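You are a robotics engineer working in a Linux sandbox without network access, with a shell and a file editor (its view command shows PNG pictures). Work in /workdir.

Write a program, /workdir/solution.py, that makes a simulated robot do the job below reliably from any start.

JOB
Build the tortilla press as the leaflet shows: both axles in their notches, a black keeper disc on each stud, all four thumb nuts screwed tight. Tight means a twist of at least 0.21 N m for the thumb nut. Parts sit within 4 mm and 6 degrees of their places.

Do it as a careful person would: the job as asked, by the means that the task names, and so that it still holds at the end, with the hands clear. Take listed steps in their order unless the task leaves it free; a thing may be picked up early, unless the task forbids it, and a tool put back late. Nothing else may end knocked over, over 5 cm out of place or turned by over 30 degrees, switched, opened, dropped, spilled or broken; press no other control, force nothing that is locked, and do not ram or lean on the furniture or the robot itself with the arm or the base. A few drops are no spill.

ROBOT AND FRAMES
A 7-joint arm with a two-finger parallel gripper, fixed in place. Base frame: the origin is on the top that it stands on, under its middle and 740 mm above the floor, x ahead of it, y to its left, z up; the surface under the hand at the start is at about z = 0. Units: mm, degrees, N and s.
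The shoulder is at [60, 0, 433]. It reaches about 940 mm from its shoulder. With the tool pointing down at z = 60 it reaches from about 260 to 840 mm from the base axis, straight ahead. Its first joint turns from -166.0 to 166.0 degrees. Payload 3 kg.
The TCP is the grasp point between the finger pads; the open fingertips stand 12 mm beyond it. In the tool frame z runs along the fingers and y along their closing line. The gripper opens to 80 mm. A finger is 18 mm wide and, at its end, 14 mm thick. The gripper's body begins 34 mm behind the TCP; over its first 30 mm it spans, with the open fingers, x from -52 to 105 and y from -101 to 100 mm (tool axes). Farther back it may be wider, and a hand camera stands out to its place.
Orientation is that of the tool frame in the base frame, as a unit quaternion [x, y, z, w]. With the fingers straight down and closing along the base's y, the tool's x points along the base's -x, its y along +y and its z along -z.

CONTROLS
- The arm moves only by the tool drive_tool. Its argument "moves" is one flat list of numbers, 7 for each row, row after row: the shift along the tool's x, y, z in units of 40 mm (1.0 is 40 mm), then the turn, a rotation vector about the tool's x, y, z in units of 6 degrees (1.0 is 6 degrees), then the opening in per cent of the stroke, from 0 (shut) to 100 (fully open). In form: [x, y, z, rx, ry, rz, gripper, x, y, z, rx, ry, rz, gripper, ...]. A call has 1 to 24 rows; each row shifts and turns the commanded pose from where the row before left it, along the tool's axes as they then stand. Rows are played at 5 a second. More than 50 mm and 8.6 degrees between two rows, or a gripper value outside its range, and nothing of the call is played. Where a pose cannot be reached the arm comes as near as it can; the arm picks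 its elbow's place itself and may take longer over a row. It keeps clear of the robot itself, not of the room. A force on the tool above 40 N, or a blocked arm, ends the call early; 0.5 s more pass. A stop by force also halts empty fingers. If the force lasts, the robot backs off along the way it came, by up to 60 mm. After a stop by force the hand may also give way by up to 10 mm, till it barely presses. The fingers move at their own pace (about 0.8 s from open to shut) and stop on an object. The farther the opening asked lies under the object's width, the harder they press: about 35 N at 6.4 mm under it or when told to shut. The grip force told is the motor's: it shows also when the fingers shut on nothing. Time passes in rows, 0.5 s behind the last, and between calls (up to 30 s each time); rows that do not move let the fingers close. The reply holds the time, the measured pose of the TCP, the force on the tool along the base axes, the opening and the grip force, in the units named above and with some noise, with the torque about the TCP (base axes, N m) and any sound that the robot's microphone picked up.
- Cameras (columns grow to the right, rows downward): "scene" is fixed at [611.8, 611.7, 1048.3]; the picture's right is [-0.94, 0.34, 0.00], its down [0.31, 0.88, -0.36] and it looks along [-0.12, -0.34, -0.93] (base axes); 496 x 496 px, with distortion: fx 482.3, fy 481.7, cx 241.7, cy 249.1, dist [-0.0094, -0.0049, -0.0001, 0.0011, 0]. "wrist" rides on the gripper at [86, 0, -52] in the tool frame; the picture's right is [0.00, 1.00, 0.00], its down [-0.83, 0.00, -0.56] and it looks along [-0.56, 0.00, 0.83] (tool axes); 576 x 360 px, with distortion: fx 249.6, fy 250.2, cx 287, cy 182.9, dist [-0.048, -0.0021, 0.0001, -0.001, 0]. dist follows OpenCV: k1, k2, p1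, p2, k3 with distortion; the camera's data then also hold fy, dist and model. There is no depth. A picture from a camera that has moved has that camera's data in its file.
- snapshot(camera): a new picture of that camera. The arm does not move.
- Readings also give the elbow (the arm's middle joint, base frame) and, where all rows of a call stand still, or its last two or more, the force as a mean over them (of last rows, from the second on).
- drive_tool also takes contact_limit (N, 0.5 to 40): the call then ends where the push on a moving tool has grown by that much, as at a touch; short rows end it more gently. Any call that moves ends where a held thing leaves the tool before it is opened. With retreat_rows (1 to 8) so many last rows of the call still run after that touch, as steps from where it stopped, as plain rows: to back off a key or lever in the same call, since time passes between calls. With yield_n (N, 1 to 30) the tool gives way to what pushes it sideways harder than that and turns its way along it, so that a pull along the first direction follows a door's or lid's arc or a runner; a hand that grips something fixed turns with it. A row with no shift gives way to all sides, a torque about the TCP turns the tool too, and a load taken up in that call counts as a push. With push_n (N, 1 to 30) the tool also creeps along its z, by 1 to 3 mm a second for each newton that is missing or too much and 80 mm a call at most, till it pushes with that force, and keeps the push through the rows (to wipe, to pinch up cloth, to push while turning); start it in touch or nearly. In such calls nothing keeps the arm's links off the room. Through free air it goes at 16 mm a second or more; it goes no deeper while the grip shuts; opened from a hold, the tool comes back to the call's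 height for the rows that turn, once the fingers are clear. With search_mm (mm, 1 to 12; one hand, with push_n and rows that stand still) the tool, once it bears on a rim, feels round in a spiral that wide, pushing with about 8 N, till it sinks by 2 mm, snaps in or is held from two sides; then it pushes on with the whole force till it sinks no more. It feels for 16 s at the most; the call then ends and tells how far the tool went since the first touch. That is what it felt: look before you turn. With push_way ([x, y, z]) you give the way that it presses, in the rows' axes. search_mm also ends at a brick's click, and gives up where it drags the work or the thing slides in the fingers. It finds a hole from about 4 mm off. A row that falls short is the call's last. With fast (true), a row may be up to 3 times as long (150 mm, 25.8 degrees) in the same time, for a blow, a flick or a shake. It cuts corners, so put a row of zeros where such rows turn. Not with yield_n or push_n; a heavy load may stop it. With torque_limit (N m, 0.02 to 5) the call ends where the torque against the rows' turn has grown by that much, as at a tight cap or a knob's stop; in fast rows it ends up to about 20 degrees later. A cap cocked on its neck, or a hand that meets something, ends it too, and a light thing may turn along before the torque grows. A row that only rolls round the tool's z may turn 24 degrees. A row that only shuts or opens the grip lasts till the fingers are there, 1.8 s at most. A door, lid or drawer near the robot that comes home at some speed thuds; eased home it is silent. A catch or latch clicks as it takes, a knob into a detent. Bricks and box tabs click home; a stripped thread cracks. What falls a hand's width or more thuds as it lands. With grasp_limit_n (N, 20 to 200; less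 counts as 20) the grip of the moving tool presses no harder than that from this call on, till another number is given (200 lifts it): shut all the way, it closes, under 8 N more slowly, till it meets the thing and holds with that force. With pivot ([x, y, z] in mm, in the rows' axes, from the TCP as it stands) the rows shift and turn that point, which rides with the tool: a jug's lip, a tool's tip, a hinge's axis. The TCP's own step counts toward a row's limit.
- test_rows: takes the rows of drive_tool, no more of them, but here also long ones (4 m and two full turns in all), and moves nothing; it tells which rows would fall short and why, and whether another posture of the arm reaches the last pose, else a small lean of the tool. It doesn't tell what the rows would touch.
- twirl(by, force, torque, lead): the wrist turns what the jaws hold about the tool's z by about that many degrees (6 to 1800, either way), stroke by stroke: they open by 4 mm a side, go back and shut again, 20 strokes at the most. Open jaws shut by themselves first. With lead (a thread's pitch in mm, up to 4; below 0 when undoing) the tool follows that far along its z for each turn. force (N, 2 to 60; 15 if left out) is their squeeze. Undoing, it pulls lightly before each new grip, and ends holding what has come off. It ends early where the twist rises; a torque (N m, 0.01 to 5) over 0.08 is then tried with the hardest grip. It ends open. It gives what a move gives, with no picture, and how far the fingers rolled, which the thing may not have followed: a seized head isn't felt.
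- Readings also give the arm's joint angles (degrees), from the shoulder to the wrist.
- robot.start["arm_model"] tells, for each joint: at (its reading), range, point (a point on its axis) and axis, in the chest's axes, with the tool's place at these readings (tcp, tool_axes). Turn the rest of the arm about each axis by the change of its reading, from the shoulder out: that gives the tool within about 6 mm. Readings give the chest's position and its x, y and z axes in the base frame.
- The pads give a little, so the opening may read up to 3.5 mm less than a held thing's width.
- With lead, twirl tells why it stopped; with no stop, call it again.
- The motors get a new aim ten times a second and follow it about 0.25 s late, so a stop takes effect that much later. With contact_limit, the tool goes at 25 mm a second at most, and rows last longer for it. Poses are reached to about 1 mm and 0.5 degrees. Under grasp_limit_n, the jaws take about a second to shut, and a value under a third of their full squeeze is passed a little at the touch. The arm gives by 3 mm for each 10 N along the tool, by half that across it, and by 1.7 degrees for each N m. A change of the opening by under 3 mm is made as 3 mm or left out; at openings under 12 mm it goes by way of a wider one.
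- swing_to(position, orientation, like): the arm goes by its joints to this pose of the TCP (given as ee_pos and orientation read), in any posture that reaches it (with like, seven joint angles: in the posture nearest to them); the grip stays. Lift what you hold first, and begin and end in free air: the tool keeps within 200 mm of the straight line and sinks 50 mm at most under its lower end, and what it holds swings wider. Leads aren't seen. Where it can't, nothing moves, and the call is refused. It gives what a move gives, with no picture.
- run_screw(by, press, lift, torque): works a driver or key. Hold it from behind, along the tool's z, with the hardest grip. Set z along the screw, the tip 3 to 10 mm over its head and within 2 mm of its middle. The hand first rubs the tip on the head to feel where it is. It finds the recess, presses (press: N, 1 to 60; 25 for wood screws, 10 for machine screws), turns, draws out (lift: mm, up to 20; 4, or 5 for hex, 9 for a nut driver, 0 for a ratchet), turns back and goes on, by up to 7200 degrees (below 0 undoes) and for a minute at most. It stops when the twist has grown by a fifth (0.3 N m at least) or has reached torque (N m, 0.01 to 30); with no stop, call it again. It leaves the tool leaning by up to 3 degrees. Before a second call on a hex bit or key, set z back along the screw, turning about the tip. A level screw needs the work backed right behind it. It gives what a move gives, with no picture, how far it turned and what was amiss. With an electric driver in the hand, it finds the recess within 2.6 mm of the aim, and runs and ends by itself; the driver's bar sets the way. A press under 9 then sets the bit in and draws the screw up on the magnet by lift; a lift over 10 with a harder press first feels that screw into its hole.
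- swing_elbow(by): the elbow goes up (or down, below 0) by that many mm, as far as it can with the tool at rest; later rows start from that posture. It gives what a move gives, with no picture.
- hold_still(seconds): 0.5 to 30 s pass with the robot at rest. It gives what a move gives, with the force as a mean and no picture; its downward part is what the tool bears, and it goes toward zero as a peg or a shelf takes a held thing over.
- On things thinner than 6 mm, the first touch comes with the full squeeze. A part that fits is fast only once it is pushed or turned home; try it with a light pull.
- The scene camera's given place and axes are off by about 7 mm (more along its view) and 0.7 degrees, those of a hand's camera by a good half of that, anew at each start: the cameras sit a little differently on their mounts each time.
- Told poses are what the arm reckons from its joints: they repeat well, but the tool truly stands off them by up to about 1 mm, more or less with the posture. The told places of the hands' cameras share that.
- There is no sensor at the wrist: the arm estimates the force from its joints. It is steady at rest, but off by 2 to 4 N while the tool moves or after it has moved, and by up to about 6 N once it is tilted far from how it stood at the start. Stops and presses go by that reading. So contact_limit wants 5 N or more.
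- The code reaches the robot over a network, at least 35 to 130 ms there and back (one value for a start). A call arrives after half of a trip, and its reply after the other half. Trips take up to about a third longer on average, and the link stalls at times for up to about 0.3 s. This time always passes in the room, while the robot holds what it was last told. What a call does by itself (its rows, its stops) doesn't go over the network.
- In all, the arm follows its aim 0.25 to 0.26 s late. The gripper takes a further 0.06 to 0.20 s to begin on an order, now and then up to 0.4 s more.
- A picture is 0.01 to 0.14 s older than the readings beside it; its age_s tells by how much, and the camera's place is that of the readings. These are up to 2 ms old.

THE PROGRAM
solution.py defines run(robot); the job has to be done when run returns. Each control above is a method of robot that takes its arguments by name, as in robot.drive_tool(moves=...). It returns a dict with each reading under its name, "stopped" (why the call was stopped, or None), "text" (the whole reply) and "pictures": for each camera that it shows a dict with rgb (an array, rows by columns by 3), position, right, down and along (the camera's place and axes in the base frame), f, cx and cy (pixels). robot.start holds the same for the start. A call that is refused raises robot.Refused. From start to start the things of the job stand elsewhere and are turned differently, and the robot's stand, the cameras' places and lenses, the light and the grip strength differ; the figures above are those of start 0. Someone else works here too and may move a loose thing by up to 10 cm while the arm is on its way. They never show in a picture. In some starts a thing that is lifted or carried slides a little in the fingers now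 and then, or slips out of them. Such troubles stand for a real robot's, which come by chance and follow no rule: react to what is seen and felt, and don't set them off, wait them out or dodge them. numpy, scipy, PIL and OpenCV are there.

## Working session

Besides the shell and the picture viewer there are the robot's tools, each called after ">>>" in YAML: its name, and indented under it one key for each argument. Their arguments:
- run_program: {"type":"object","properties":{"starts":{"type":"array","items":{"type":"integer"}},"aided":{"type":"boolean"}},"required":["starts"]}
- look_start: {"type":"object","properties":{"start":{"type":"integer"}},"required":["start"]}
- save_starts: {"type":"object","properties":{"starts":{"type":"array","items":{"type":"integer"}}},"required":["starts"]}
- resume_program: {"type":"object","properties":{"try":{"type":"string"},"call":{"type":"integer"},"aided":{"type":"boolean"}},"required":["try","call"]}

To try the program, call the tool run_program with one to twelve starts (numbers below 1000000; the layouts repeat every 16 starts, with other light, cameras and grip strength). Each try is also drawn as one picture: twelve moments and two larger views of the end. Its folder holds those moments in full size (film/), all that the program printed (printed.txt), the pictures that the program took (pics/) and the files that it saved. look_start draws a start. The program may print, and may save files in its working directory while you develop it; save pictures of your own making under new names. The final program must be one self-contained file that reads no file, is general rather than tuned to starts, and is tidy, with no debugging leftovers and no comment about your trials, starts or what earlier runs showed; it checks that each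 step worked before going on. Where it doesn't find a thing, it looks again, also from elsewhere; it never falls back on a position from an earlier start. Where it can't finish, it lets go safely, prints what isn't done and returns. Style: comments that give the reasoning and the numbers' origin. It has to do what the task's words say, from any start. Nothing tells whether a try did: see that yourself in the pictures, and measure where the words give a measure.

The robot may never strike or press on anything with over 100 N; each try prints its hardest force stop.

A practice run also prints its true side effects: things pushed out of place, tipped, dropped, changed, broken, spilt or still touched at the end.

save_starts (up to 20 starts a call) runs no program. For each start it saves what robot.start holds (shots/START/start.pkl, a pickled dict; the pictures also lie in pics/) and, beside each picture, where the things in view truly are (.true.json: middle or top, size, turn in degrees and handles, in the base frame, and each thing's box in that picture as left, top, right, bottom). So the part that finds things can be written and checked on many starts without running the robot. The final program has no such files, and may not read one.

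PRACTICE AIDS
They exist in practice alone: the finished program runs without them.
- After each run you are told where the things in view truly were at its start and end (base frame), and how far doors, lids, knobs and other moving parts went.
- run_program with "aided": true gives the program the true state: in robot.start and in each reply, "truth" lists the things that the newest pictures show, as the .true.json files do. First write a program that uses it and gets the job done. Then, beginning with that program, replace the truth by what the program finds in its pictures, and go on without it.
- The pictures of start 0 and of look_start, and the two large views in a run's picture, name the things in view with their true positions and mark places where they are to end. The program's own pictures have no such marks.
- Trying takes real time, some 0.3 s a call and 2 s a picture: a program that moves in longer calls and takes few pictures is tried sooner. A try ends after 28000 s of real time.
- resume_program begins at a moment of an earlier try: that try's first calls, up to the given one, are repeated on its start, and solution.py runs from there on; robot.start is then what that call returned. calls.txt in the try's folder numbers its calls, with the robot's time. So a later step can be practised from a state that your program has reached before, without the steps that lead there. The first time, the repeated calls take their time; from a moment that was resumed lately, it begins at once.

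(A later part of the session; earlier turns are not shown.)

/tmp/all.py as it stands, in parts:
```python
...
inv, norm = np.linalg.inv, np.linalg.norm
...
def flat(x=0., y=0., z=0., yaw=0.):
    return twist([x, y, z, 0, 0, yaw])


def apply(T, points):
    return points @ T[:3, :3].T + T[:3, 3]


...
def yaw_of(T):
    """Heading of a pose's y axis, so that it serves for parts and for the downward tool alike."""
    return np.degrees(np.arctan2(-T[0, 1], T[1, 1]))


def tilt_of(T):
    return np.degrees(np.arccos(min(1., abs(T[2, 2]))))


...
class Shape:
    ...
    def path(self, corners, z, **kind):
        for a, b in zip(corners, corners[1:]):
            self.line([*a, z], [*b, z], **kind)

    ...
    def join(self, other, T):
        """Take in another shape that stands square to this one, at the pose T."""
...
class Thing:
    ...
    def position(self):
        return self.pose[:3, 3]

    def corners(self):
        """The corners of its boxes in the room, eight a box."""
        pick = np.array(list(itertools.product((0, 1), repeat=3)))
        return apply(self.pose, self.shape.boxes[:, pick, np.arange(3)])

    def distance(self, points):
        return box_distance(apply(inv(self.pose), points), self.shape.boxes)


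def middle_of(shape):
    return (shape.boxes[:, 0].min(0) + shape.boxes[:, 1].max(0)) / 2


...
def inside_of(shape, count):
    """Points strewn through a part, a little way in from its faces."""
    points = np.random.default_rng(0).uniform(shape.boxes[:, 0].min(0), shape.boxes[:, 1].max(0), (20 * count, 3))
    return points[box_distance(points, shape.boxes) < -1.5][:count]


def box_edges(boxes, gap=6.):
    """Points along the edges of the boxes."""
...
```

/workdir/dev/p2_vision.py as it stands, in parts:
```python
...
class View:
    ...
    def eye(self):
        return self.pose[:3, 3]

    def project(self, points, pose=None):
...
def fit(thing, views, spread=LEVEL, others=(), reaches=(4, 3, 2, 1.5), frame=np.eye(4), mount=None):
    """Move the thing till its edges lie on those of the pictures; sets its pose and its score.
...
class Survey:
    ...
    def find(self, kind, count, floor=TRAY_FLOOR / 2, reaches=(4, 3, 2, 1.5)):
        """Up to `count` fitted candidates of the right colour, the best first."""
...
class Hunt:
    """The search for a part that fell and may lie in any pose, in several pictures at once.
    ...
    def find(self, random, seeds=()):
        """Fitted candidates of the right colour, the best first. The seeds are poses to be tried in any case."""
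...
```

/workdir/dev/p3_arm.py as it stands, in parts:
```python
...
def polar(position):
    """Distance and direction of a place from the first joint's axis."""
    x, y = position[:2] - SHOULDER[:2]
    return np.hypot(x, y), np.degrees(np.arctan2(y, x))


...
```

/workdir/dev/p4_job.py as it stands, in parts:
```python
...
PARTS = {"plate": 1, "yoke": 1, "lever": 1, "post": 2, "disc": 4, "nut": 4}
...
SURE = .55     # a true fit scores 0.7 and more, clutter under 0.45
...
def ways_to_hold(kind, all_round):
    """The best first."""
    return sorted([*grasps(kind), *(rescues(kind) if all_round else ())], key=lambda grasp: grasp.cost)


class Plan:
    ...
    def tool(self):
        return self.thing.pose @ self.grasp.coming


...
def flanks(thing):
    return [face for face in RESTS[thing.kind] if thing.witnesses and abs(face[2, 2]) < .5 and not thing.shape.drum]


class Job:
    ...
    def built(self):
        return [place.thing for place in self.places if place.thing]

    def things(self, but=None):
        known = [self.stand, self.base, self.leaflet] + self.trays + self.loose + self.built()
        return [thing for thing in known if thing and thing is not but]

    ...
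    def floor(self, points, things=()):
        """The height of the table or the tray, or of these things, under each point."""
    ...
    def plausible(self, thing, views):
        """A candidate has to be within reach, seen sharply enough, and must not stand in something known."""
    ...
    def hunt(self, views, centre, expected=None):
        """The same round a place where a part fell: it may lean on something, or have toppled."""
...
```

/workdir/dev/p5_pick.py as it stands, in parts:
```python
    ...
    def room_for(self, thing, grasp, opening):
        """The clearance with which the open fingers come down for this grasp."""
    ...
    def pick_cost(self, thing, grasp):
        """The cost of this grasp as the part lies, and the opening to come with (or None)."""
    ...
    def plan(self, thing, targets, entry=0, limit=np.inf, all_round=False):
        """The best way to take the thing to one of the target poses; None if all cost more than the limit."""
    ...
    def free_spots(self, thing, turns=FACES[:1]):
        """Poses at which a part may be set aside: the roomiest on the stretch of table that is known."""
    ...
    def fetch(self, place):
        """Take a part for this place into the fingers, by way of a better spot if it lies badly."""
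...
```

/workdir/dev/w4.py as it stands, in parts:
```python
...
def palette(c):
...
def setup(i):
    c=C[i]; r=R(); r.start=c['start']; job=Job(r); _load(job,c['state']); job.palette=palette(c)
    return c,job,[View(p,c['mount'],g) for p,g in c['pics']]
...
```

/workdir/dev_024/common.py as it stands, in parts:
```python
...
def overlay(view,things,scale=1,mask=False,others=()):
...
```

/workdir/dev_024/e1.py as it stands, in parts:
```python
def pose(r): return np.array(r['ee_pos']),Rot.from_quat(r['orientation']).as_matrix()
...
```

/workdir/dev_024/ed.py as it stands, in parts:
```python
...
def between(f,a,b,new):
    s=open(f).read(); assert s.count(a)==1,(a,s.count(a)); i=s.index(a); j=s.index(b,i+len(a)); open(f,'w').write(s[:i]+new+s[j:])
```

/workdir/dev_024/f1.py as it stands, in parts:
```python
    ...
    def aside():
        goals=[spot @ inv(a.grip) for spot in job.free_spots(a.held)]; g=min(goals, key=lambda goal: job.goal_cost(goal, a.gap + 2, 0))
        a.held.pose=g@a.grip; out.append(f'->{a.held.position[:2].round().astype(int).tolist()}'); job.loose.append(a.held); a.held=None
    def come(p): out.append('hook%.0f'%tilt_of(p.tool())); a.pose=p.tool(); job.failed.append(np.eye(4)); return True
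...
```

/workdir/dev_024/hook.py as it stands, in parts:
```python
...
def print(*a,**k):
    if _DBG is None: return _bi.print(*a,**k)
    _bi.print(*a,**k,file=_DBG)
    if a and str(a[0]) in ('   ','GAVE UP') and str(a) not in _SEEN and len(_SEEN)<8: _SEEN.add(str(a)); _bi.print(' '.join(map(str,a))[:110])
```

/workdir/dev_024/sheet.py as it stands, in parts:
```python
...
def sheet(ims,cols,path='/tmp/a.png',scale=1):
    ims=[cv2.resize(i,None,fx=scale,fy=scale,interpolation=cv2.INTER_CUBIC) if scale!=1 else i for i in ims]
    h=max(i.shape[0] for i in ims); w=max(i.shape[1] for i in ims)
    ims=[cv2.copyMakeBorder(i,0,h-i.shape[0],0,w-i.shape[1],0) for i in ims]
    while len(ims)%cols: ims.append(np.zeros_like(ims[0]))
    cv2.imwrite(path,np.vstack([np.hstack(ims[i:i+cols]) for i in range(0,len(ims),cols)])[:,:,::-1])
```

```bash
cd /workdir/dev; for f in f1.py w4.py w2.py lay.py dbg.py common.py k4.py ed.py sheet.py; do echo "## $f"; cat $f; done
```

```text
## f1.py
from lay import *
_mark=lambda j:0
for s in map(int,sys.argv[1:]):
    job=layout(s); out=[]; t0=time.time()
    for t in job.loose:
        if tilt_of(t.pose)<5 or t.kind=='lever': t.pose=flat(*t.position[:2],job.floor(t.position[None])[0],yaw_of(t.pose))
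    def desc(p):
        c=Body(p.opening).clearance(p.tool(),job.things(p.thing))
        return f'{p.thing.kind}{p.cost:.0f}'+(f'(c{c:.0f})' if c<6 else '')+''.join(f'{n}{v:.0f}' for n,v in zip('tsw',(tilt_of(p.grasp.pose),*untwist(inv(p.grasp.pose)@p.grasp.coming)[[3,5]])) if abs(v)>1)+('L' if p.grasp.width>45 else '')
    a=job.arm
    def grasp(p):
        out.append(desc(p)); job.loose.remove(p.thing); a.held=p.thing; a.grip=inv(p.grasp.pose); a.gap=p.grasp.width; a.pose=p.tool()
    def line(goal,*x,**k): a.pose=goal
    def aside():
        goals=[spot @ inv(a.grip) for spot in job.free_spots(a.held)]; g=min(goals, key=lambda goal: job.goal_cost(goal, a.gap + 2, 0))
        a.held.pose=g@a.grip; out.append(f'->{a.held.position[:2].round().astype(int).tolist()}'); job.loose.append(a.held); a.held=None
    def come(p): out.append('hook%.0f'%tilt_of(p.tool())); a.pose=p.tool(); job.failed.append(np.eye(4)); return True
    job.take=grasp; job.come_down=come; a.line=line; a.fingers=lambda *x,**k:out.append('drag'); job.set_aside=aside
    job.clear_round_press(); out.append('|')
    for place in job.places:
        try: job.fetch(place)
        except Trouble as e: out.append(f'**{e}**')
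        a.held=None; place.thing=Thing(place.kind,job.base.pose@place.poses[0])
    print(s,' '.join(out),'%.0fs'%(time.time()-t0),flush=True)
## w4.py
from dbg import *
from lay import _load
C=pickle.load(open('/tmp/hunts.pkl','rb'))
def palette(c):
    f=f'/tmp/pal_{c["name"]}.pkl'
    if not os.path.exists(f):
        U=Run(c['name']); n=min(U.states); job=U.job(n); P={k:[] for k in PARTS}
        for t in job.loose:
            vs=sorted([v for k,v in U.V.items() if k<=n and v.sees(t.position[None])[0]],key=lambda v:v.grain(t.position))[:3]
            P[t.kind]+=[v.colours(t,job.things(t)) for v in vs]
        pickle.dump(P,open(f,'wb'))
    return pickle.load(open(f,'rb'))
def setup(i):
    c=C[i]; r=R(); r.start=c['start']; job=Job(r); _load(job,c['state']); job.palette=palette(c)
    return c,job,[View(p,c['mount'],g) for p,g in c['pics']]
if __name__=='__main__':
  ims=[]; res={}
  for i in map(int,sys.argv[2:]):
    c,job,views=setup(i); t0=time.time(); props=[job.base]+job.built()+job.loose
    H=Hunt(c['kind'],job.palette[c['kind']],views,c['centre'],job.things(),lambda p:job.floor(p,props))
    F=H.find(job.random); out=[]
    for t in F:
        if not any(norm(apply(t.pose,middle_of(t.shape))-apply(o.pose,middle_of(t.shape)))<8 and norm(t.pose[2,:3]-o.pose[2,:3])<.4 for o in out): out.append(t)
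    print(i,c['kind'],'%.0fs'%(time.time()-t0),' | '.join('%s %s s%.2f n%d c%.2f%s'%(apply(t.pose,middle_of(t.shape)).round().astype(int),t.pose[2,:3].round(1),t.score,t.shown,t.like,'' if job.plausible(t,views) else 'X') for t in out[:3]))
    t=out[0]; m=apply(t.pose,middle_of(t.shape)); h=70 if c['kind'] in('yoke','plate','lever') else 40
    for v in views[:2]:
        im=overlay(v,[t],2,others=job.things()); u=v.project(m)*2
        im=cv2.resize(cv2.getRectSubPix(im,(4*h,4*h),tuple(map(float,u))),(200,200),interpolation=cv2.INTER_AREA); cv2.putText(im,str(i),(3,16),0,.6,(255,255,255),2); ims.append(im)
  sheet(ims,8,sys.argv[1])
## w2.py
from dbg import *
import re
cases=[]
for name in [os.path.basename(d) for d in sorted(glob.glob('/workdir/runs/024_*'))]+['023_start38']+sys.argv[1:]:
    txt=open(f'/workdir/runs/{name}/debug.txt').read(); U=None
    for m in re.finditer(r'the (\w+) slipped out of the fingers\n\[(\d+)\] (?:  untangled[^\n]*\n)*  hunt (\w+) (\[[^\]]*\]) ([^\n]*)',txt):
        U=U or Run(name); n=int(m[2]); ns=[k for k in U.V if k>n][:3]
        pics=[(U.R.reply(k)['pictures']['wrist'],U.V[k].last['finger_gap']) for k in ns]
        for p,g in pics: p['rgb']=np.array(p['rgb'])
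        cases.append(dict(name=name,n=n,kind=m[1],centre=np.array(eval(m[4])),state=U.states[n],start={k:v for k,v in U.start.items()},pics=pics,mount=U.mount))
        print(len(cases)-1,name,n,m[1],m[4],m[5][:60])
pickle.dump(cases,open('/tmp/hunts.pkl','wb'))
## lay.py
from common import *
exec(open('/workdir/dev/hook.py').read().split("def _dump")[1].join(['def _dump','']).split('def _mark')[0])
class R: pass
def layout(s):
    run={0:'007_start0',1:'017_start1',5:'017_start5',6:'017_start6'}.get(s,f'018_start{s}')
    st=pickle.load(open(f'/workdir/runs/{run}/states.pkl','rb'))[0]; st=st[min(st)]
    r=R(); r.start=pickle.load(open(f'/workdir/shots/{s}/start.pkl','rb')); job=Job(r); _load(job,st)
    if s==10: job.leaflet=Thing('leaflet',flat(539,78,5,-180))
    if s==15: job.leaflet=Thing('leaflet',flat(524,-21,4,-178.3))
    job.trays=[t for t in job.trays if abs(t.position[2])<8 and norm(t.position-job.base.position)>200]
    return job
def draw(job,k=.42,extra=()):
    im=np.full((int(760*k),int(1200*k),3),255,np.uint8)
    T=inv(flat(*job.trays[0].position[:2],0,0)); a=polar(job.base.position)[1]
    rot=0 if a>0 else (45 if a>-40 else 90)
    f=lambda p:((apply(flat(yaw=rot),p)[...,:2]*[1,-1]+[130,640])*k).round().astype(np.int32)
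    for t in job.things()+list(extra):
        c={'tray':(200,200,200),'stand':(150,150,255),'leaflet':(150,220,150),'base':(230,170,90),'plate':(230,140,0),'yoke':(120,60,20),'post':(120,60,20),'lever':(220,0,0),'disc':(0,0,0),'nut':(200,180,0)}[t.kind]
        for b in t.corners(): cv2.polylines(im,[cv2.convexHull(f(b))],True,c,1)
    for r in (230,782): cv2.circle(im,tuple(f(SHOULDER).tolist()),int(r*k),(255,0,255),1)
    return im
if __name__=='__main__':
    ims=[]
    for s in range(16):
        job=layout(s); im=draw(job); cv2.putText(im,str(s),(5,20),0,.7,(0,0,0),2); ims.append(im)
        tr=truth(s); err=[]
        for t in job.loose+[job.base]:
            o=min((o for o in tr if o.kind==t.kind),key=lambda o:norm(o.position-t.position))
            d=t.position-o.position; a=0 if t.shape.drum else wrap(yaw_of(t.pose)-yaw_of(o.pose))
            if t.kind=='yoke': a=wrap(2*a)/2
            if norm(d[:2])>2.5 or abs(d[2])>2.5 or abs(a)>2.5: err.append((t.kind,d.round(1).tolist(),round(a),round(t.score,2)))
        print(s,len(job.loose),err)
    sheet(ims,3)
## dbg.py
from lay import *
from replay import Replay
from lay import _load
class Run:
    def __init__(s,name):
        s.name=name; s.R=Replay(name); s.states,am,cp=pickle.load(open(f'/workdir/runs/{name}/states.pkl','rb'))
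        s.mount=np.array(s.states[max(s.states)]['mount']); s.V={v.n:v for v in s.R.views(s.mount)}
        s.start=dict(s.R.start,arm_model=am); s.start['chest position']=cp
    def job(s,n,after=False):
        k=min([m for m in s.states if m>=n] or [max(s.states)]) if after else max(m for m in s.states if m<=n)
        r=R(); r.start=s.start; job=Job(r); _load(job,s.states[k]); return job
    def calls(s,a,b):
        for i in range(a,b):
            n,k,r=s.R.log[i]
            if n=='snapshot': print(i,'look'); continue
            print(i,n,len(k.get('moves',[]))//7,{x:y for x,y in k.items() if x not in('moves','push_way','like','orientation','position')},r['ee_pos'],r['finger_gap'],r['force'],(r['stopped'] or '')[:70])
## common.py
import sys,os,pickle,json,glob,time
sys.path.insert(0,'/workdir/dev')
from sheet import *
_SRC=''.join(open(f).read() for f in sorted(glob.glob('/workdir/dev/p[0-9]_*.py')))
open('/tmp/all.py','w').write(_SRC); exec(compile(_SRC,'/tmp/all.py','exec'))
np.set_printoptions(suppress=True,precision=1,linewidth=160)
def truth(s):
    th=json.load(open(f'/workdir/shots/{s}/pics/000_scene.true.json'))['things']+json.load(open(f'/workdir/shots/{s}/pics/000_wrist.true.json'))['things']
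    out=[]
    for t in th:
        k=t['name'].split()[-1]
        if k in SHAPES and not any(o.kind==k and norm(o.position[:2]-t['centre'][:2])<1 for o in out): out.append(Thing(k,flat(*t['centre'][:2],t['foot_top_z'][0],t['yaw'])))
    return out
def overlay(view,things,scale=1,mask=False,others=()):
    im=cv2.resize(view.rgb,None,fx=scale,fy=scale,interpolation=cv2.INTER_CUBIC)
    if mask:
        m=cv2.resize(view.free,None,fx=scale,fy=scale,interpolation=0); cv2.drawContours(im,cv2.findContours(m,cv2.RETR_LIST,1)[0],-1,(255,0,255),1)
    for t in things:
        i,uv,n,st=view.edges(t,[o for o in list(things)+list(others) if o is not t],1.5)
        p=view.project(apply(t.pose,t.shape.outline(apply(inv(t.pose),view.eye))[0][i]))
        for u,q,w in zip(p,uv,st): cv2.circle(im,tuple(np.round((u+.5)*scale-.5).astype(int)),int(scale>2.5),(0,255,255) if w>.3 and norm(u-q)<.8 else (255,0,0),-1)
    return im
## k4.py
from dbg import *
import glob,builtins,common
for f in sorted(glob.glob('grips_*.pkl'))[int(sys.argv[1])::2]:
    run=f[6:-4]; U=Run(run); D=pickle.load(open(f,'rb')); bad=0; job=U.job(D[0]['n']); a=job.arm
    Job.measure_grip.__globals__['print']=lambda *x,**k:0
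    for d in D:
        v=U.V[d['n']]; v.pose=v.told@twist(d['mount'])
        a.held=Thing(d['kind'],np.eye(4)); a.grip=d['grip']; a.squared=d['squared']; a.pose=d['pose']
        t0=time.time(); ok=job.measure_grip(v); ch=untwist(a.grip@inv(d['after']))
        if not ok or abs(ch).max()>1.2:
            bad+=1
            if bad<5: builtins.print(run[4:],d['n'],d['kind'],ok,'%.2f'%a.held.score,untwist(a.grip@inv(d['grip'])),'| old %.2f'%d['score'],untwist(d['after']@inv(d['grip'])),'%.1fs'%(time.time()-t0))
## ed.py
def sub(f,a,b,n=1):
    s=open(f).read(); assert s.count(a)==n,(f,a[:60],s.count(a)); open(f,'w').write(s.replace(a,b))
def between(f,a,b,new):
    s=open(f).read(); assert s.count(a)==1,(a,s.count(a)); i=s.index(a); j=s.index(b,i+len(a)); open(f,'w').write(s[:i]+new+s[j:])
## sheet.py
import cv2,numpy as np
def sheet(ims,cols,path='/tmp/a.png',scale=1):
    ims=[cv2.resize(i,None,fx=scale,fy=scale,interpolation=cv2.INTER_CUBIC) if scale!=1 else i for i in ims]
    h=max(i.shape[0] for i in ims); w=max(i.shape[1] for i in ims)
    ims=[cv2.copyMakeBorder(i,0,h-i.shape[0],0,w-i.shape[1],0) for i in ims]
    while len(ims)%cols: ims.append(np.zeros_like(ims[0]))
    cv2.imwrite(path,np.vstack([np.hstack(ims[i:i+cols]) for i in range(0,len(ims),cols)])[:,:,::-1])
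```

```bash
cd /workdir/dev; python - <<'E'
from ed import *
between('f1.py',"    def aside():","    def come(p)","""    def aside(target=None):
        a.held.pose=target; out.append(f'->{a.held.position[:2].round().astype(int).tolist()}'); job.loose.append(a.held); a.held=None
""")
E
export OMP_NUM_THREADS=1 OPENBLAS_NUM_THREADS=1
(python f1.py 0 1 2 3 4 5 6 7 > /tmp/f1a.txt 2>&1 &  python f1.py 8 9 10 11 12 13 14 15 > /tmp/f1b.txt 2>&1; wait); grep -v early /tmp/f1a.txt /tmp/f1b.txt -h
```

```text
0 | yoke8L plate8t10s10 post3 post5t10 lever10 disc4 disc4 disc2 disc12(c4) nut6 nut6 nut6 nut6 11s
1 | yoke8L plate10t20s-10 post3 post4 lever1 disc4 disc4 disc2 disc7t10 nut6 nut6 nut10 nut12 10s
2 | yoke8L hook32 plate8t10s10 post3 post4 lever10 disc4 disc4 disc3 disc3 nut6 nut6 nut8 nut12 16s
3 | yoke8L hook27 plate8t10s10 post6t10 post3 lever9t30 disc4 disc4 disc2 disc22(c2) nut6 nut6 nut8 nut18(c3) 22s
4 | yoke9L plate8t10s10 post3 post26(c2)t10s5L ->[147, 412] post3 lever10t30 disc4 disc4 disc2 disc19(c3)t10 nut6 nut6 nut8 nut32(c1)t45 ->[155, 316] nut6 22s
5 | yoke8L hook36 plate5s10 post3 post7t10 lever10 disc4 disc4 disc3 disc8t10 nut6 nut6 nut6 nut7 20s
6 | yoke8L hook31 plate3s5 post3 post12L lever9t30 disc4 disc4 disc2 disc3 nut6 nut6 nut6 nut27t40 22s
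7 | yoke8L plate8t20s5 post7L post13w20 lever2 disc4 disc4 disc2 disc7 nut6 nut6 nut6 nut8 12s
8 | yoke12t10L hook22 plate1 post4 post8t10 lever9 disc5 disc5 disc3 disc3 nut6 nut6 nut6 nut8 15s
9 | yoke13t20L hook18 plate3s5 post3 post4 lever10 disc4 disc4 disc2 disc21(c1) nut6 nut6 nut8 nut12 19s
10 | yoke10t10L plate12t30s-5 post3 post15s20 lever1 disc4 disc4 disc8 disc15(c5)t10 nut6 nut6 nut11t10 nut14(c5) 14s
11 disc20(c2)t10 ->[166, 479] | yoke16t10s-10 hook28 plate5s10 post7L post9s-10 lever2 disc4 disc4 disc2 disc2 nut6 nut8 nut16t20 nut25(c2)t10 24s
12 | yoke13t20L plate14t30 post3 post18s-20 lever10t30 disc4 disc4 disc8t10 disc15(c6)t10 nut6 nut6 nut6 nut8 12s
13 | yoke8L plate5t10s5 post3 post7t20 lever10 disc4 disc5 disc4 disc8t10 nut6 nut6 nut8 nut14(c5) 11s
14 | yoke7L hook27 plate6s10 post4 post10t20 lever8t30 disc5 disc5 disc3 disc8t10 nut6 nut6 nut6 nut6 22s
15 | yoke8L plate6t20 post4 post12L lever10 disc4 disc4 disc2 disc4 nut6 nut6 nut8 nut14(c5) 11s
```

```bash
cd /workdir/dev; cat > w5.py <<'E'
from w4 import *
import common,builtins
common.print=lambda *a,**k:0
common._mark=lambda j:0
for i in map(int,sys.argv[1:]):
    c,job,views=setup(i); t0=time.time(); a=job.arm; a.held=None; a.drops=1; out=[]
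    before=list(job.loose); nb=len(job.built())
    job.hunt(views,c['centre']); t1=time.time()
    new=[t for t in job.loose if t not in before]
    if len(job.built())>nb: print(i,c['kind'],'IN PLACE',[(p.name,round(p.rise,1)) for p in job.places if p.thing][-1]); continue
    if not new: print(i,c['kind'],'NOT FOUND'); continue
    t=new[0]; out.append('%s %s s%.2f w%d'%(apply(t.pose,middle_of(t.shape)).round().astype(int),t.pose[2,:3].round(1),t.score,len(t.witnesses)))
    pickle.dump((t.kind,t.pose,len(t.witnesses)),open(f'/tmp/found_{i}.pkl','wb'))
    def grasp(p):
        out.append(f'{p.thing.kind}{p.cost:.0f}(t{tilt_of(p.tool()):.0f} c{job.room_for(p.thing,p.grasp,p.opening):.0f})'); job.loose.remove(p.thing); a.held=p.thing; a.grip=inv(p.grasp.pose); a.gap=p.grasp.width; a.pose=p.tool()
    def aside(target=None):
        h=a.held; out.append(f'->{target[:2,3].round().astype(int).tolist()} up{target[2,:3].round(1)} t{tilt_of(target@inv(a.grip)):.0f}')
        if target[2,2]>.7: h.pose=flat(*target[:2,3],job.floor(target[None,:3,3])[0],yaw_of(target)); h.witnesses=[]
        else: h.pose=target
        job.loose.append(h); a.held=None
    def come(p): out.append('hook%.0f'%tilt_of(p.tool())); a.pose=p.tool(); job.failed.append(np.eye(4)); return True
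    def line(goal,*x,**k): a.pose=goal
    job.take=grasp; job.come_down=come; a.line=line; job.set_aside=aside
    place=next(p for p in job.places if not p.thing)
    try: job.fetch(place)
    except Trouble as e: out.append(f'**{e}**')
    print(i,c['kind'],' '.join(out),'%.0f+%.0fs'%(t1-t0,time.time()-t1),flush=True)
E
export OMP_NUM_THREADS=1 OPENBLAS_NUM_THREADS=1
(timeout 560 python w5.py $(seq 0 2 33) > /tmp/f1a.txt 2>&1 & timeout 560 python w5.py $(seq 1 2 33) > /tmp/f1b.txt 2>&1; wait); cat /tmp/f1a.txt /tmp/f1b.txt | sort -n
```

```text
0 yoke [703 253  16] [ 0.  0. -1.] s0.81 w3 **there is no room for the fingers at the yoke** 7+4s
1 yoke [674 383  17] [ 0.3 -0.  -0.9] s0.89 w3 **there is no room for the fingers at the yoke** 7+4s
2 post [  8 357  32] [-0. -0.  1.] s0.94 w0 post3(t0 c30) 6+0s
3 post [303 308  24] [ 1.  -0.2  0. ] s0.63 w3 post125(t19 c14) ->[213, 342] up[1. 0. 0.] t15 post20(t45 c10) ->[310, 213] up[0.3 0.  1. ] t30 post3(t0 c30) 6+8s
4 yoke [718 317  17] [ 0.  0. -1.] s0.84 w3 **there is no room for the fingers at the yoke** 7+1s
5 plate [554 336  66] [-0.1 -0.   1. ] s0.80 w3 plate9(t20 c14) ->[788, 369] up[0. 0. 1.] t20 plate9(t20 c9) 14+2s
6 plate [ 387 -490   88] [-0.3  0.   0.9] s0.77 w3 plate3(t21 c30) ->[379, -730] up[0. 0. 1.] t10 plate3(t10 c30) 7+1s
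7 plate [ 381 -730   26] [0. 0. 1.] s0.81 w0 plate3(t10 c30) 7+0s
8 post [ 365 -284   38] [-0.4 -0.   0.9] s0.81 w3 post11(t12 c14) ->[451, -98] up[0. 0. 1.] t35 post3(t0 c30) 6+3s
9 post [ 303 -216   27] [ 0.  1. -0.] s0.76 w3 post12(t47 c11) ->[459, -90] up[0. 0. 1.] t45 post3(t0 c30) 6+1s
10 lever [ 519 -254   19] [-0.  0.  1.] s0.75 w3 lever19(t3 c6) ->[387, -682] up[0. 0. 1.] t5 lever10(t0 c30) 6+3s
11 disc [ 559 -259    4] [0. 0. 1.] s0.95 w0 disc2(t0 c21) 6+0s
12 disc [ 421 -405   60] [-0. -0.  1.] s0.83 w0 **there is no room for the fingers at the disc** 6+5s
13 lever [123 382  14] [0. 0. 1.] s0.79 w3 lever13(t5 c14) ->[741, 311] up[0. 0. 1.] t5 lever9(t0 c30) 6+2s
14 disc IN PLACE ('keeper disc on short stud 1', np.float64(0.9))
15 disc [373 299   5] [0. 0. 1.] s0.90 w0 disc5(t0 c19) 6+0s
16 yoke [762 221  34] [-0.1 -0.2  1. ] s0.90 w3 yoke3(t12 c21) ->[238, 372] up[0. 0. 1.] t0 yoke6(t0 c16) 6+0s
17 plate [571 286  89] [-0.3 -0.   0.9] s0.74 w3 plate4(t20 c27) ->[822, 260] up[0. 0. 1.] t10 plate3(t10 c30) 7+0s
18 post IN PLACE ('lever post 2', np.float64(0.8))
19 yoke [743 222  18] [-0.1 -0.  -1. ] s0.86 w3 yoke150(t33 c3) ->[189, 464] up[ 0. -1.  0.] t55 yoke26(t60 c7) ->[227, 313] up[0. 0. 1.] t30 yoke6(t0 c24) 6+11s
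20 plate [736 383  57] [0.3 0.2 0.9] s0.83 w3 plate43(t50 c30) ->[867, 337] up[0. 0. 1.] t40 plate23(t31 c27) 7+11s
21 plate [721 386  60] [0.3 0.2 0.9] s0.76 w3 plate30(t33 c13) ->[867, 337] up[0. 0. 1.] t40 plate23(t31 c27) 7+13s
22 disc [407 243   4] [-0.  0.  1.] s0.93 w0 yoke15(t14 c11) 6+1s
23 yoke [676 352  24] [-1.   0.  -0.1] s0.78 w3 yoke32(t13 c13) ->[270, 429] up[-0.6  0.   0.8] t50 yoke14(t14 c10) 7+2s
24 post [283 300  22] [ 1.  -0.  -0.1] s0.77 w3 post22(t39 c10) ->[741, 225] up[0.3 0.  1. ] t40 post3(t0 c30) 6+2s
25 post [327 381  25] [ 1.  -0.   0.3] s0.73 w3 post15(t37 c15) ->[101, 402] up[0. 0. 1.] t35 post3(t0 c30) 14+1s
26 plate [792 361  26] [ 0. -0.  1.] s0.73 w0 hook21 plate0(t0 c30) 6+4s
27 disc IN PLACE ('keeper disc on tall stud 2', 0.0)
28 plate [824 322  26] [ 0. -0.  1.] s0.83 w0 plate6(t20 c30) 7+0s
29 plate [777 330  26] [ 0. -0.  1.] s0.86 w0 plate3(t10 c30) 7+0s
30 post [501 126  15] [ 1.  0. -0.] s0.74 w3 post118(t4 c14) ->[352, 324] up[1. 0. 0.] t5 post16(t35 c12) ->[309, 190] up[0.3 0.  1. ] t40 post3(t0 c30) 6+9s
31 lever [589 322  72] [ 0.  -0.4  0.9] s0.85 w3 lever18(t26 c12) ->[128, 316] up[0. 0. 1.] t5 lever10(t0 c17) 7+1s
32 post [253 272  36] [ 0. -0.  1.] s0.82 w0 post3(t0 c30) 6+0s
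33 nut [308 365  13] [-0.4 -0.1  0.9] s0.80 w3 nut14(t33 c7) ->[92, 365] up[0. 0. 1.] t10 nut6(t0 c30) 6+3s
```

```bash
cd /workdir/dev; cat > w6.py <<'E'
from w4 import *
import collections
for i in map(int,sys.argv[1:]):
    c,job,views=setup(i); k,pose,w=pickle.load(open(f'/tmp/found_{i}.pkl','rb')); t=Thing(k,pose); t.witnesses=views; job.loose.append(t); job.arm.held=None
    print(i,t.position.round(),polar(t.position),pose[:3,1].round(2),[(o.kind,round(o.distance(t.corners().reshape(-1,3)).min())) for o in job.things(t) if o.distance(t.corners().reshape(-1,3)).min()<80])
    ok=collections.Counter()
    for g in ways_to_hold(k,True):
        cost,op=job.pick_cost(t,g)
        if cost<np.inf: ok[(round(g.width),tuple(g.pose[:3,2].round(1)+0))]+=1
    print(sorted((k[0],*map(float,k[1]),v) for k,v in ok.items()))
    sides=job.free_spots(t,flanks(t)); print(len(sides)); p=job.plan(t,sides); print(p and (p.cost,p.target[2,:3]))
E
python w6.py 0 1 4
```

```text
0 [703. 253.  29.] (np.float64(691.0662052442011), np.float64(21.519293505819483)) [ 0.1 -1.   0. ] [('base', 28), ('tray', 2), ('plate', 4)]
[(36, 0.0, -0.4, 0.9, 3), (36, 0.0, -0.3, 1.0, 2), (36, 0.0, -0.1, 1.0, 2)]
72
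None
1 [669. 383.  29.] (np.float64(719.6452622037808), np.float64(32.16600138870106)) [ 0. -1. -0.] [('base', 3), ('tray', 2), ('plate', 0), ('nut', 68)]
[]
76
None
4 [718. 317.  30.] (np.float64(730.4779256061985), np.float64(25.761730890470968)) [ 0. -1.  0.] [('base', 34), ('tray', 11), ('plate', 1)]
[(36, 0.0, -0.3, 1.0, 1), (36, 0.0, -0.1, 1.0, 1)]
68
None
```

```bash
cd /workdir/dev; cat > w7.py <<'E'
from w4 import *
ims=[]
for i in map(int,sys.argv[1:]):
    c,job,views=setup(i); k,pose,w=pickle.load(open(f'/tmp/found_{i}.pkl','rb')); t=Thing(k,pose)
    for v in views[:2]:
        im=overlay(v,[t],1.5,others=job.things()); u=v.project(apply(t.pose,middle_of(t.shape)))*1.5
        ims.append(cv2.getRectSubPix(im,(400,330),tuple(map(float,u))))
sheet(ims,4)
E
python w7.py 0 1 4 12
```

```text
(no output)
```

View /tmp/a.png

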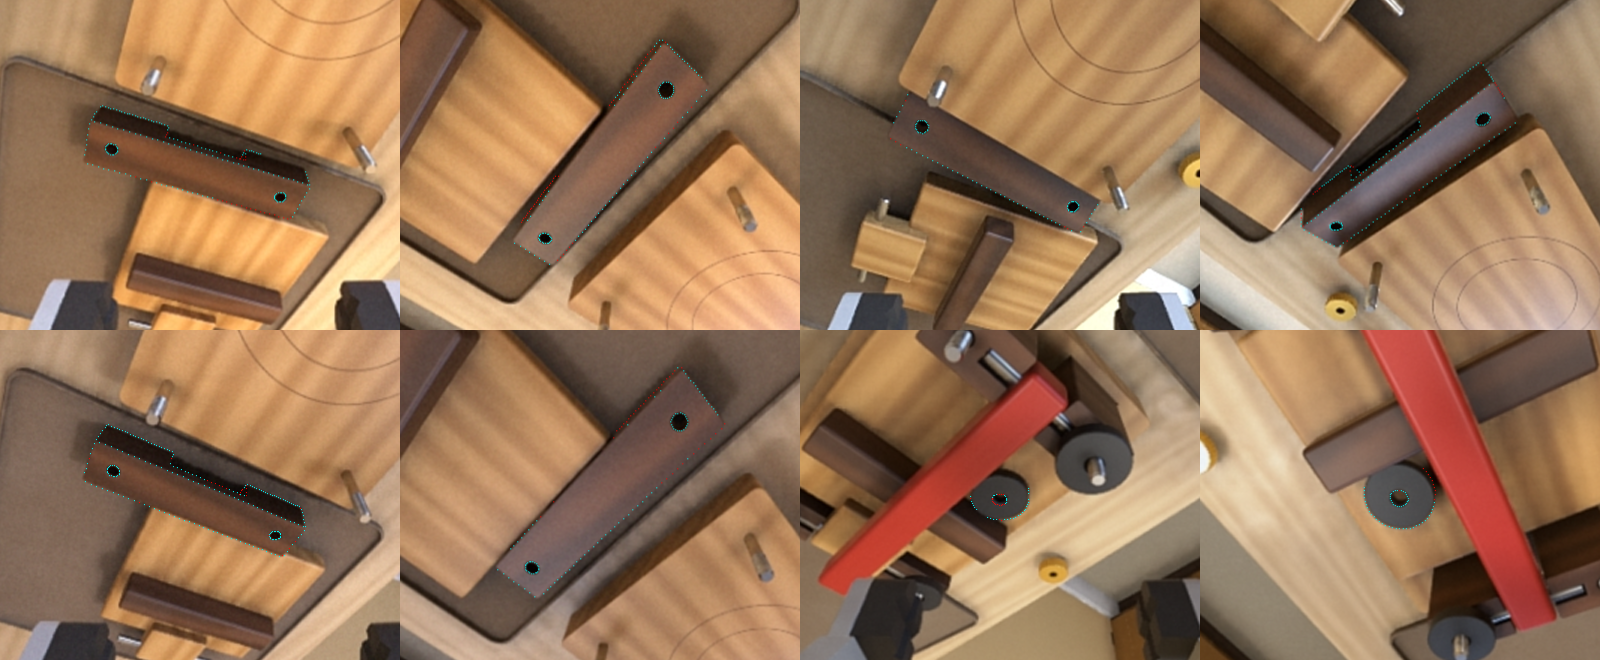

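```bash
cd /workdir/runs; for d in 01[89]* 02[0-3]*; do f=$d/debug.txt; [ -f $f ] || f=$d/printed.txt; echo "$d $(grep -c 'plan ' $f) : $(grep -o 'the [a-z]* slipped' $f | awk '{print $2}' | tr '\n' ' ')"; done | awk '$2>3' | column -c 200
```

```text
bash: column: command not found
```

```bash
cd /workdir/runs; for d in 01[89]* 02[0-3]*; do f=$d/debug.txt; [ -f $f ] || f=$d/printed.txt; echo "$d $(grep -c 'plan ' $f) : $(grep -o 'the [a-z]* slipped' $f | awk '{print $2}' | tr '\n' ' ')"; done | awk '$2>3' | tr '\n' '|'; ls /workdir/runs | tr '\n' ' '
```

```text
019_start1 13 : |019_start2 13 : |019_start5 18 : |020_start16 15 : disc |020_start19 16 : plate |020_start20 4 : |020_start22 18 : |020_start23 17 : |020_start24 15 : |020_start25 17 : |020_start28 23 : plate disc nut |020_start30 11 : post post |021_start33 16 : plate |021_start34 18 : plate plate plate |021_start36 7 : |021_start37 14 : post |021_start38 12 : |021_start39 13 : |021_start42 14 : |021_start43 15 : |021_start44 21 : |021_start45 14 : lever |021_start47 13 : |023_start33 13 : |023_start36 17 : |023_start37 16 : |023_start38 18 : post nut |023_start46 14 : |002_start8 003_start0 004_start12 005_start13 006_start0 007_start0 008_start0 009_start0 010_start0 011_start0 012_start0 013_start0 014_start0 015_start0 016_start0 017_start1 017_start2 017_start3 017_start4 017_start5 017_start6 017_start7 017_start8 018_start10 018_start11 018_start12 018_start13 018_start14 018_start15 018_start2 018_start3 018_start4 018_start7 018_start8 018_start9 019_start0 019_start1 019_start2 019_start5 020_start16 020_start19 020_start20 020_start22 020_start23 020_start24 020_start25 020_start26 020_start27 020_start28 020_start29 020_start30 021_start33 021_start34 021_start36 021_start37 021_start38 021_start39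 021_start42 021_start43 021_start44 021_start45 021_start46 021_start47 022_start46 023_start33 023_start36 023_start37 023_start38 023_start46 024_start48 024_start49 024_start50 024_start51 024_start55 024_start56 024_start57 024_start58 024_start59 024_start60 024_start61 024_start63 
```

```bash
cd /workdir/dev; cat > w8.py <<'E'
from w4 import *
for i in map(int,sys.argv[1:]):
    c,job,views=setup(i); job.arm.held=None
    if not os.path.exists(f'/tmp/found_{i}.pkl'): continue
    k,pose,w=pickle.load(open(f'/tmp/found_{i}.pkl','rb')); job.loose.append(Thing(k,pose)); out=[]
    for kind in PARTS:
        if kind in('yoke','plate','lever') and kind!=k: continue
        props=[job.base]+job.built()+job.loose
        F=Hunt(kind,job.palette[kind],views,c['centre'],job.things(),lambda p:job.floor(p,props)).find(job.random)
        F=[t for t in F if t.score>SURE-.1 and job.plausible(t,views)]
        if F: t=F[0]; out.append('%s %s %s s%.2f n%d c%.2f'%(kind,apply(t.pose,middle_of(t.shape)).round().astype(int),t.pose[2,:3].round(1),t.score,t.shown,t.like)); pickle.dump((kind,t.pose),open(f'/tmp/false_{i}_{kind}.pkl','wb'))
    print(i,k,out,flush=True)
E
export OMP_NUM_THREADS=1 OPENBLAS_NUM_THREADS=1
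(timeout 570 python w8.py $(seq 0 2 33) > /tmp/f1a.txt 2>&1 & timeout 570 python w8.py $(seq 1 2 33) > /tmp/f1b.txt 2>&1; wait); cat /tmp/f1a.txt /tmp/f1b.txt | sort -n
```

```text
0 yoke ['post [697 237  61] [-0.8 -0.5 -0.1] s0.47 n455 c0.46']
1 yoke ['yoke [642 437 119] [-0.4 -0.9 -0.2] s0.52 n682 c0.52', 'post [499 262  55] [0.9 0.3 0. ] s0.58 n298 c0.49']
2 post []
3 post []
4 yoke []
5 plate ['disc [415 479  21] [-0.7 -0.7  0. ] s0.47 n256 c0.57']
6 plate ['post [ 349 -313   81] [-0.3  0.5 -0.8] s0.75 n345 c0.59', 'nut [ 548 -480   25] [0.1 0.7 0.7] s0.54 n188 c0.76']
7 plate ['post [ 338 -573   70] [-0.5  0.8 -0.3] s0.48 n392 c0.48']
8 post []
9 post ['nut [ 238 -402   29] [-1.   0.2  0.1] s0.56 n139 c0.71']
10 lever ['post [ 480 -260   50] [ 0.5 -0.7 -0.5] s0.50 n520 c0.49']
11 disc ['post [ 428 -421   98] [ 0.4 -0.9  0.1] s0.48 n384 c0.71']
12 disc ['post [ 409 -419   96] [ 0.9 -0.4 -0.1] s0.46 n302 c0.45']
13 lever ['post [124 344  23] [-1.  -0.   0.3] s0.45 n468 c0.59']
15 disc ['disc [578 225  66] [-0.  0.  1.] s0.67 n236 c0.73', 'nut [391 303  25] [-0.9 -0.2  0.4] s0.47 n251 c0.47']
16 yoke []
17 plate []
19 yoke ['yoke [758 286 116] [ 0.4 -0.9 -0.4] s0.46 n694 c0.46', 'nut [758 316  18] [-0.8 -0.4  0.5] s0.56 n100 c0.60']
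20 plate ['post [641 335  77] [1.  0.  0.1] s0.46 n433 c0.45', 'nut [572 260  15] [-0.5 -0.6  0.6] s0.54 n165 c0.47']
21 plate ['nut [572 262  16] [-0.7  0.2  0.7] s0.56 n163 c0.50']
22 disc []
23 yoke []
24 post []
25 post []
26 plate []
28 plate ['post [658 287  61] [ 0.4 -0.9 -0.1] s0.53 n182 c0.65']
29 plate []
30 post ['nut [273 237  19] [-0.2  0.6  0.8] s0.45 n192 c0.48']
31 lever ['post [584 317  92] [-0.1  0.9  0.5] s0.55 n539 c0.56']
32 post ['post [128 327  47] [-0.3 -0.9  0.5] s0.45 n457 c0.48']
33 nut []
```

```bash
cd /workdir/dev; cat > w9.py <<'E'
from w4 import *
def stats(job,t):
    ins=apply(t.pose,inside_of(t.shape,200)); oth=[o for o in job.things(job.base) if o.kind!='tray' and o is not t]
    d=np.min([o.distance(ins) for o in oth],0); e=apply(t.pose,box_edges(t.shape.boxes,4))
    sunk=(job.floor(ins,[job.base])-ins[:,2]).max()
    gap=min((e[:,2]-job.floor(e)).min(),*[o.distance(e).min() for o in job.things(t)])
    return 'pen %.1f frac %.2f sunk %.1f gap %.1f'%(d.min(),(d<0).mean(),sunk,gap)
for i in range(34):
    if not os.path.exists(f'/tmp/found_{i}.pkl'): continue
    c,job,views=setup(i); job.arm.held=None
    k,pose,w=pickle.load(open(f'/tmp/found_{i}.pkl','rb')); t=Thing(k,pose); s='%d %s %s'%(i,k,stats(job,t)); job.loose.append(t)
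    for f in glob.glob(f'/tmp/false_{i}_*'):
        k,pose=pickle.load(open(f,'rb')); s+='  || F %s %s'%(k,stats(job,Thing(k,pose)))
    print(s)
E
python w9.py
```

```text
0 yoke pen 6.6 frac 0.00 sunk -0.7 gap -1.2  || F post pen 12.5 frac 0.00 sunk -37.5 gap 3.6
1 yoke pen 6.4 frac 0.00 sunk -3.1 gap -1.3  || F post pen -8.3 frac 0.12 sunk -16.1 gap -8.5  || F yoke pen 17.7 frac 0.00 sunk -15.6 gap -0.1
2 post pen 82.0 frac 0.00 sunk -1.4 gap -0.2
3 post pen 3.7 frac 0.00 sunk -3.3 gap -0.3
4 yoke pen 2.9 frac 0.00 sunk -1.2 gap -0.8
5 plate pen 5.6 frac 0.00 sunk -2.3 gap 0.0  || F disc pen -3.5 frac 0.18 sunk -6.9 gap -5.6
6 plate pen 9.9 frac 0.00 sunk -2.5 gap 0.1  || F nut pen -1.7 frac 0.02 sunk -13.3 gap -5.9  || F post pen 30.4 frac 0.00 sunk -13.0 gap 0.8
7 plate pen 102.8 frac 0.00 sunk -1.7 gap -0.1  || F post pen 0.1 frac 0.00 sunk -20.9 gap -4.7
8 post pen 41.6 frac 0.00 sunk -6.0 gap -0.0
9 post pen 23.0 frac 0.00 sunk -1.6 gap -0.7  || F nut pen 2.4 frac 0.00 sunk -17.4 gap -1.2
10 lever pen 3.5 frac 0.00 sunk -1.4 gap -1.4  || F post pen 5.8 frac 0.00 sunk -16.3 gap -0.9
11 disc pen 92.2 frac 0.00 sunk -1.4 gap -0.1  || F post pen -1.8 frac 0.03 sunk -38.4 gap -4.6
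12 disc pen 1.3 frac 0.00 sunk -21.4 gap -0.3  || F post pen -4.4 frac 0.04 sunk -39.7 gap -10.4
13 lever pen 12.3 frac 0.00 sunk -0.1 gap -1.8  || F post pen -10.1 frac 0.27 sunk 2.1 gap -9.8
15 disc pen 55.7 frac 0.00 sunk -1.5 gap 0.0  || F disc pen 2.0 frac 0.00 sunk -28.1 gap 0.3  || F nut pen 5.7 frac 0.00 sunk -13.9 gap 1.3
16 yoke pen 3.2 frac 0.00 sunk -5.7 gap -0.0
17 plate pen 18.5 frac 0.00 sunk -3.9 gap -0.5
19 yoke pen 3.5 frac 0.00 sunk -4.0 gap -0.2  || F yoke pen 9.5 frac 0.00 sunk -35.0 gap 3.6  || F nut pen -3.0 frac 0.09 sunk -3.7 gap -6.0
20 plate pen 2.6 frac 0.00 sunk -9.7 gap -1.0  || F nut pen -1.9 frac 0.01 sunk -4.8 gap -3.8  || F post pen -8.3 frac 0.09 sunk -24.8 gap -8.6
21 plate pen 3.5 frac 0.00 sunk -10.4 gap -1.5  || F nut pen -2.4 frac 0.04 sunk -4.7 gap -3.2
22 disc pen 44.8 frac 0.00 sunk -1.5 gap -0.0
23 yoke pen 27.9 frac 0.00 sunk -2.2 gap -1.2
24 post pen 33.8 frac 0.00 sunk -3.0 gap -1.0
25 post pen 8.9 frac 0.00 sunk -3.4 gap 0.0
26 plate pen 139.8 frac 0.00 sunk -1.8 gap -0.1
28 plate pen 87.5 frac 0.00 sunk -1.8 gap -0.0  || F post pen -3.6 frac 0.09 sunk 1.0 gap -6.2
29 plate pen 32.5 frac 0.00 sunk -1.8 gap -2.4
30 post pen 22.8 frac 0.00 sunk -0.8 gap -1.8  || F nut pen -2.2 frac 0.02 sunk -3.9 gap -2.1
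31 lever pen 5.6 frac 0.00 sunk -25.6 gap 0.5  || F post pen -8.1 frac 0.15 sunk -31.6 gap -6.2
32 post pen 21.7 frac 0.00 sunk -1.5 gap -0.1  || F post pen -1.4 frac 0.01 sunk -11.4 gap -4.9
33 nut pen 37.5 frac 0.00 sunk -0.4 gap -3.2
```

```bash
cd /workdir/dev; cat > w10.py <<'E'
from w4 import *
ims=[]
for i,k in ((6,'post'),(9,'nut'),(15,'disc')):
    c,job,views=setup(i); k,pose=pickle.load(open(f'/tmp/false_{i}_{k}.pkl','rb')); t=Thing(k,pose)
    for v in views:
        im=overlay(v,[t],2,others=job.things()); u=v.project(apply(t.pose,middle_of(t.shape)))*2
        ims.append(cv2.getRectSubPix(im,(260,220),tuple(map(float,u))))
sheet(ims,3)
E
python w10.py
```

```text
(no output)
```

View /tmp/a.png

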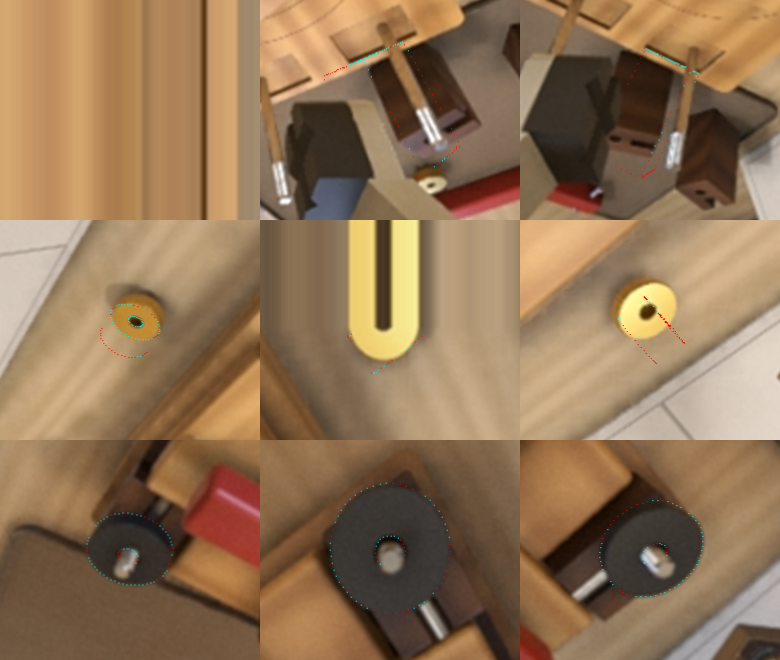

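```bash
cd /workdir/dev; cat > w11.py <<'E'
from w4 import *
for i,k in ((6,'post'),(9,'nut'),(0,'post'),(1,'yoke'),(10,'post')):
    c,job,views=setup(i); k,pose=pickle.load(open(f'/tmp/false_{i}_{k}.pkl','rb')); kk,p2,w=pickle.load(open(f'/tmp/found_{i}.pkl','rb')); job.loose.append(Thing(kk,p2)); out=[]
    for v in views+[None]:
        t=Thing(k,pose); fit(t,[v] if v else views,np.full(6,.1),job.things(),(1.5,)); out.append('%.2f/%d'%(t.score,t.shown))
    print(i,k,np.linalg.det(pose[:3,:3]).round(3),out)
for i in range(34):
    if not os.path.exists(f'/tmp/found_{i}.pkl'): continue
    c,job,views=setup(i); k,pose,w=pickle.load(open(f'/tmp/found_{i}.pkl','rb')); out=[]
    for v in views+[None]:
        t=Thing(k,pose); fit(t,[v] if v else views,np.full(6,.1),job.things(),(1.5,)); out.append('%.2f/%d'%(t.score,t.shown))
    print(i,k,*out,end=' | ')
E
python w11.py
```

```text
6 post 1.0 ['0.00/10', '0.70/167', '0.80/170', '0.74/348']
9 nut 1.0 ['0.59/74', '0.38/15', '0.14/83', '0.39/172']
0 post 1.0 ['0.25/149', '0.64/206', '0.31/99', '0.45/455']
1 yoke 1.0 ['0.15/228', '0.21/146', '0.93/310', '0.52/685']
10 post 1.0 ['0.18/125', '0.43/187', '0.70/206', '0.49/519']
0 yoke 0.83/164 0.62/146 0.88/161 0.81/472 | 1 yoke 0.86/72 0.85/183 0.85/132 0.89/387 | 2 post 0.94/162 0.93/161 0.90/171 0.95/495 | 3 post 0.47/187 0.71/99 0.74/141 0.63/427 | 4 yoke 0.87/184 0.69/120 0.83/181 0.84/485 | 5 plate 0.86/324 0.73/327 0.79/326 0.80/977 | 6 plate 0.70/330 0.81/308 0.80/308 0.78/947 | 7 plate 0.62/338 0.50/342 0.62/337 0.62/1017 | 8 post 0.82/206 0.79/177 0.73/150 0.81/534 | 9 post 0.73/188 0.73/137 0.80/133 0.76/459 | 10 lever 0.67/222 0.85/201 0.76/196 0.76/620 | 11 disc 0.92/87 0.89/87 0.88/87 0.94/261 | 12 disc 0.59/56 0.77/68 0.73/65 0.74/189 | 13 lever 0.70/226 0.78/219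 0.83/223 0.78/668 | 15 disc 0.85/87 0.79/77 0.76/78 0.84/242 | 16 yoke 0.93/350 0.82/339 0.90/358 0.90/1048 | 17 plate 0.73/306 0.72/313 0.74/329 0.73/949 | 19 yoke 0.73/140 0.90/162 0.85/162 0.86/464 | 20 plate 0.93/308 0.67/298 0.88/324 0.83/930 | 21 plate 0.84/313 0.66/351 0.78/324 0.76/988 | 22 disc 0.89/87 0.91/87 0.81/87 0.92/261 | 23 yoke 0.72/174 0.81/345 0.72/196 0.77/715 | 24 post 0.63/117 0.72/127 0.89/127 0.78/372 | 25 post 0.74/206 0.69/57 0.60/74 0.73/338 | 26 plate 0.77/318 0.50/337 0.61/316 0.64/972 | 28 plate 0.67/317 0.66/332 0.71/318 0.74/967 | 29 plate 0.52/315 0.60/318 0.60/341 0.58/975 | 30 post 0.84/206 0.78/76 0.62/188 0.74/471 | 31 lever 0.80/176 0.84/226 0.81/220 0.83/622 | 32 post 0.83/197 0.89/170 0.67/182 0.80/550 | 33 nut 0.84/84 0.48/27 0.77/85 0.81/197 | 
```

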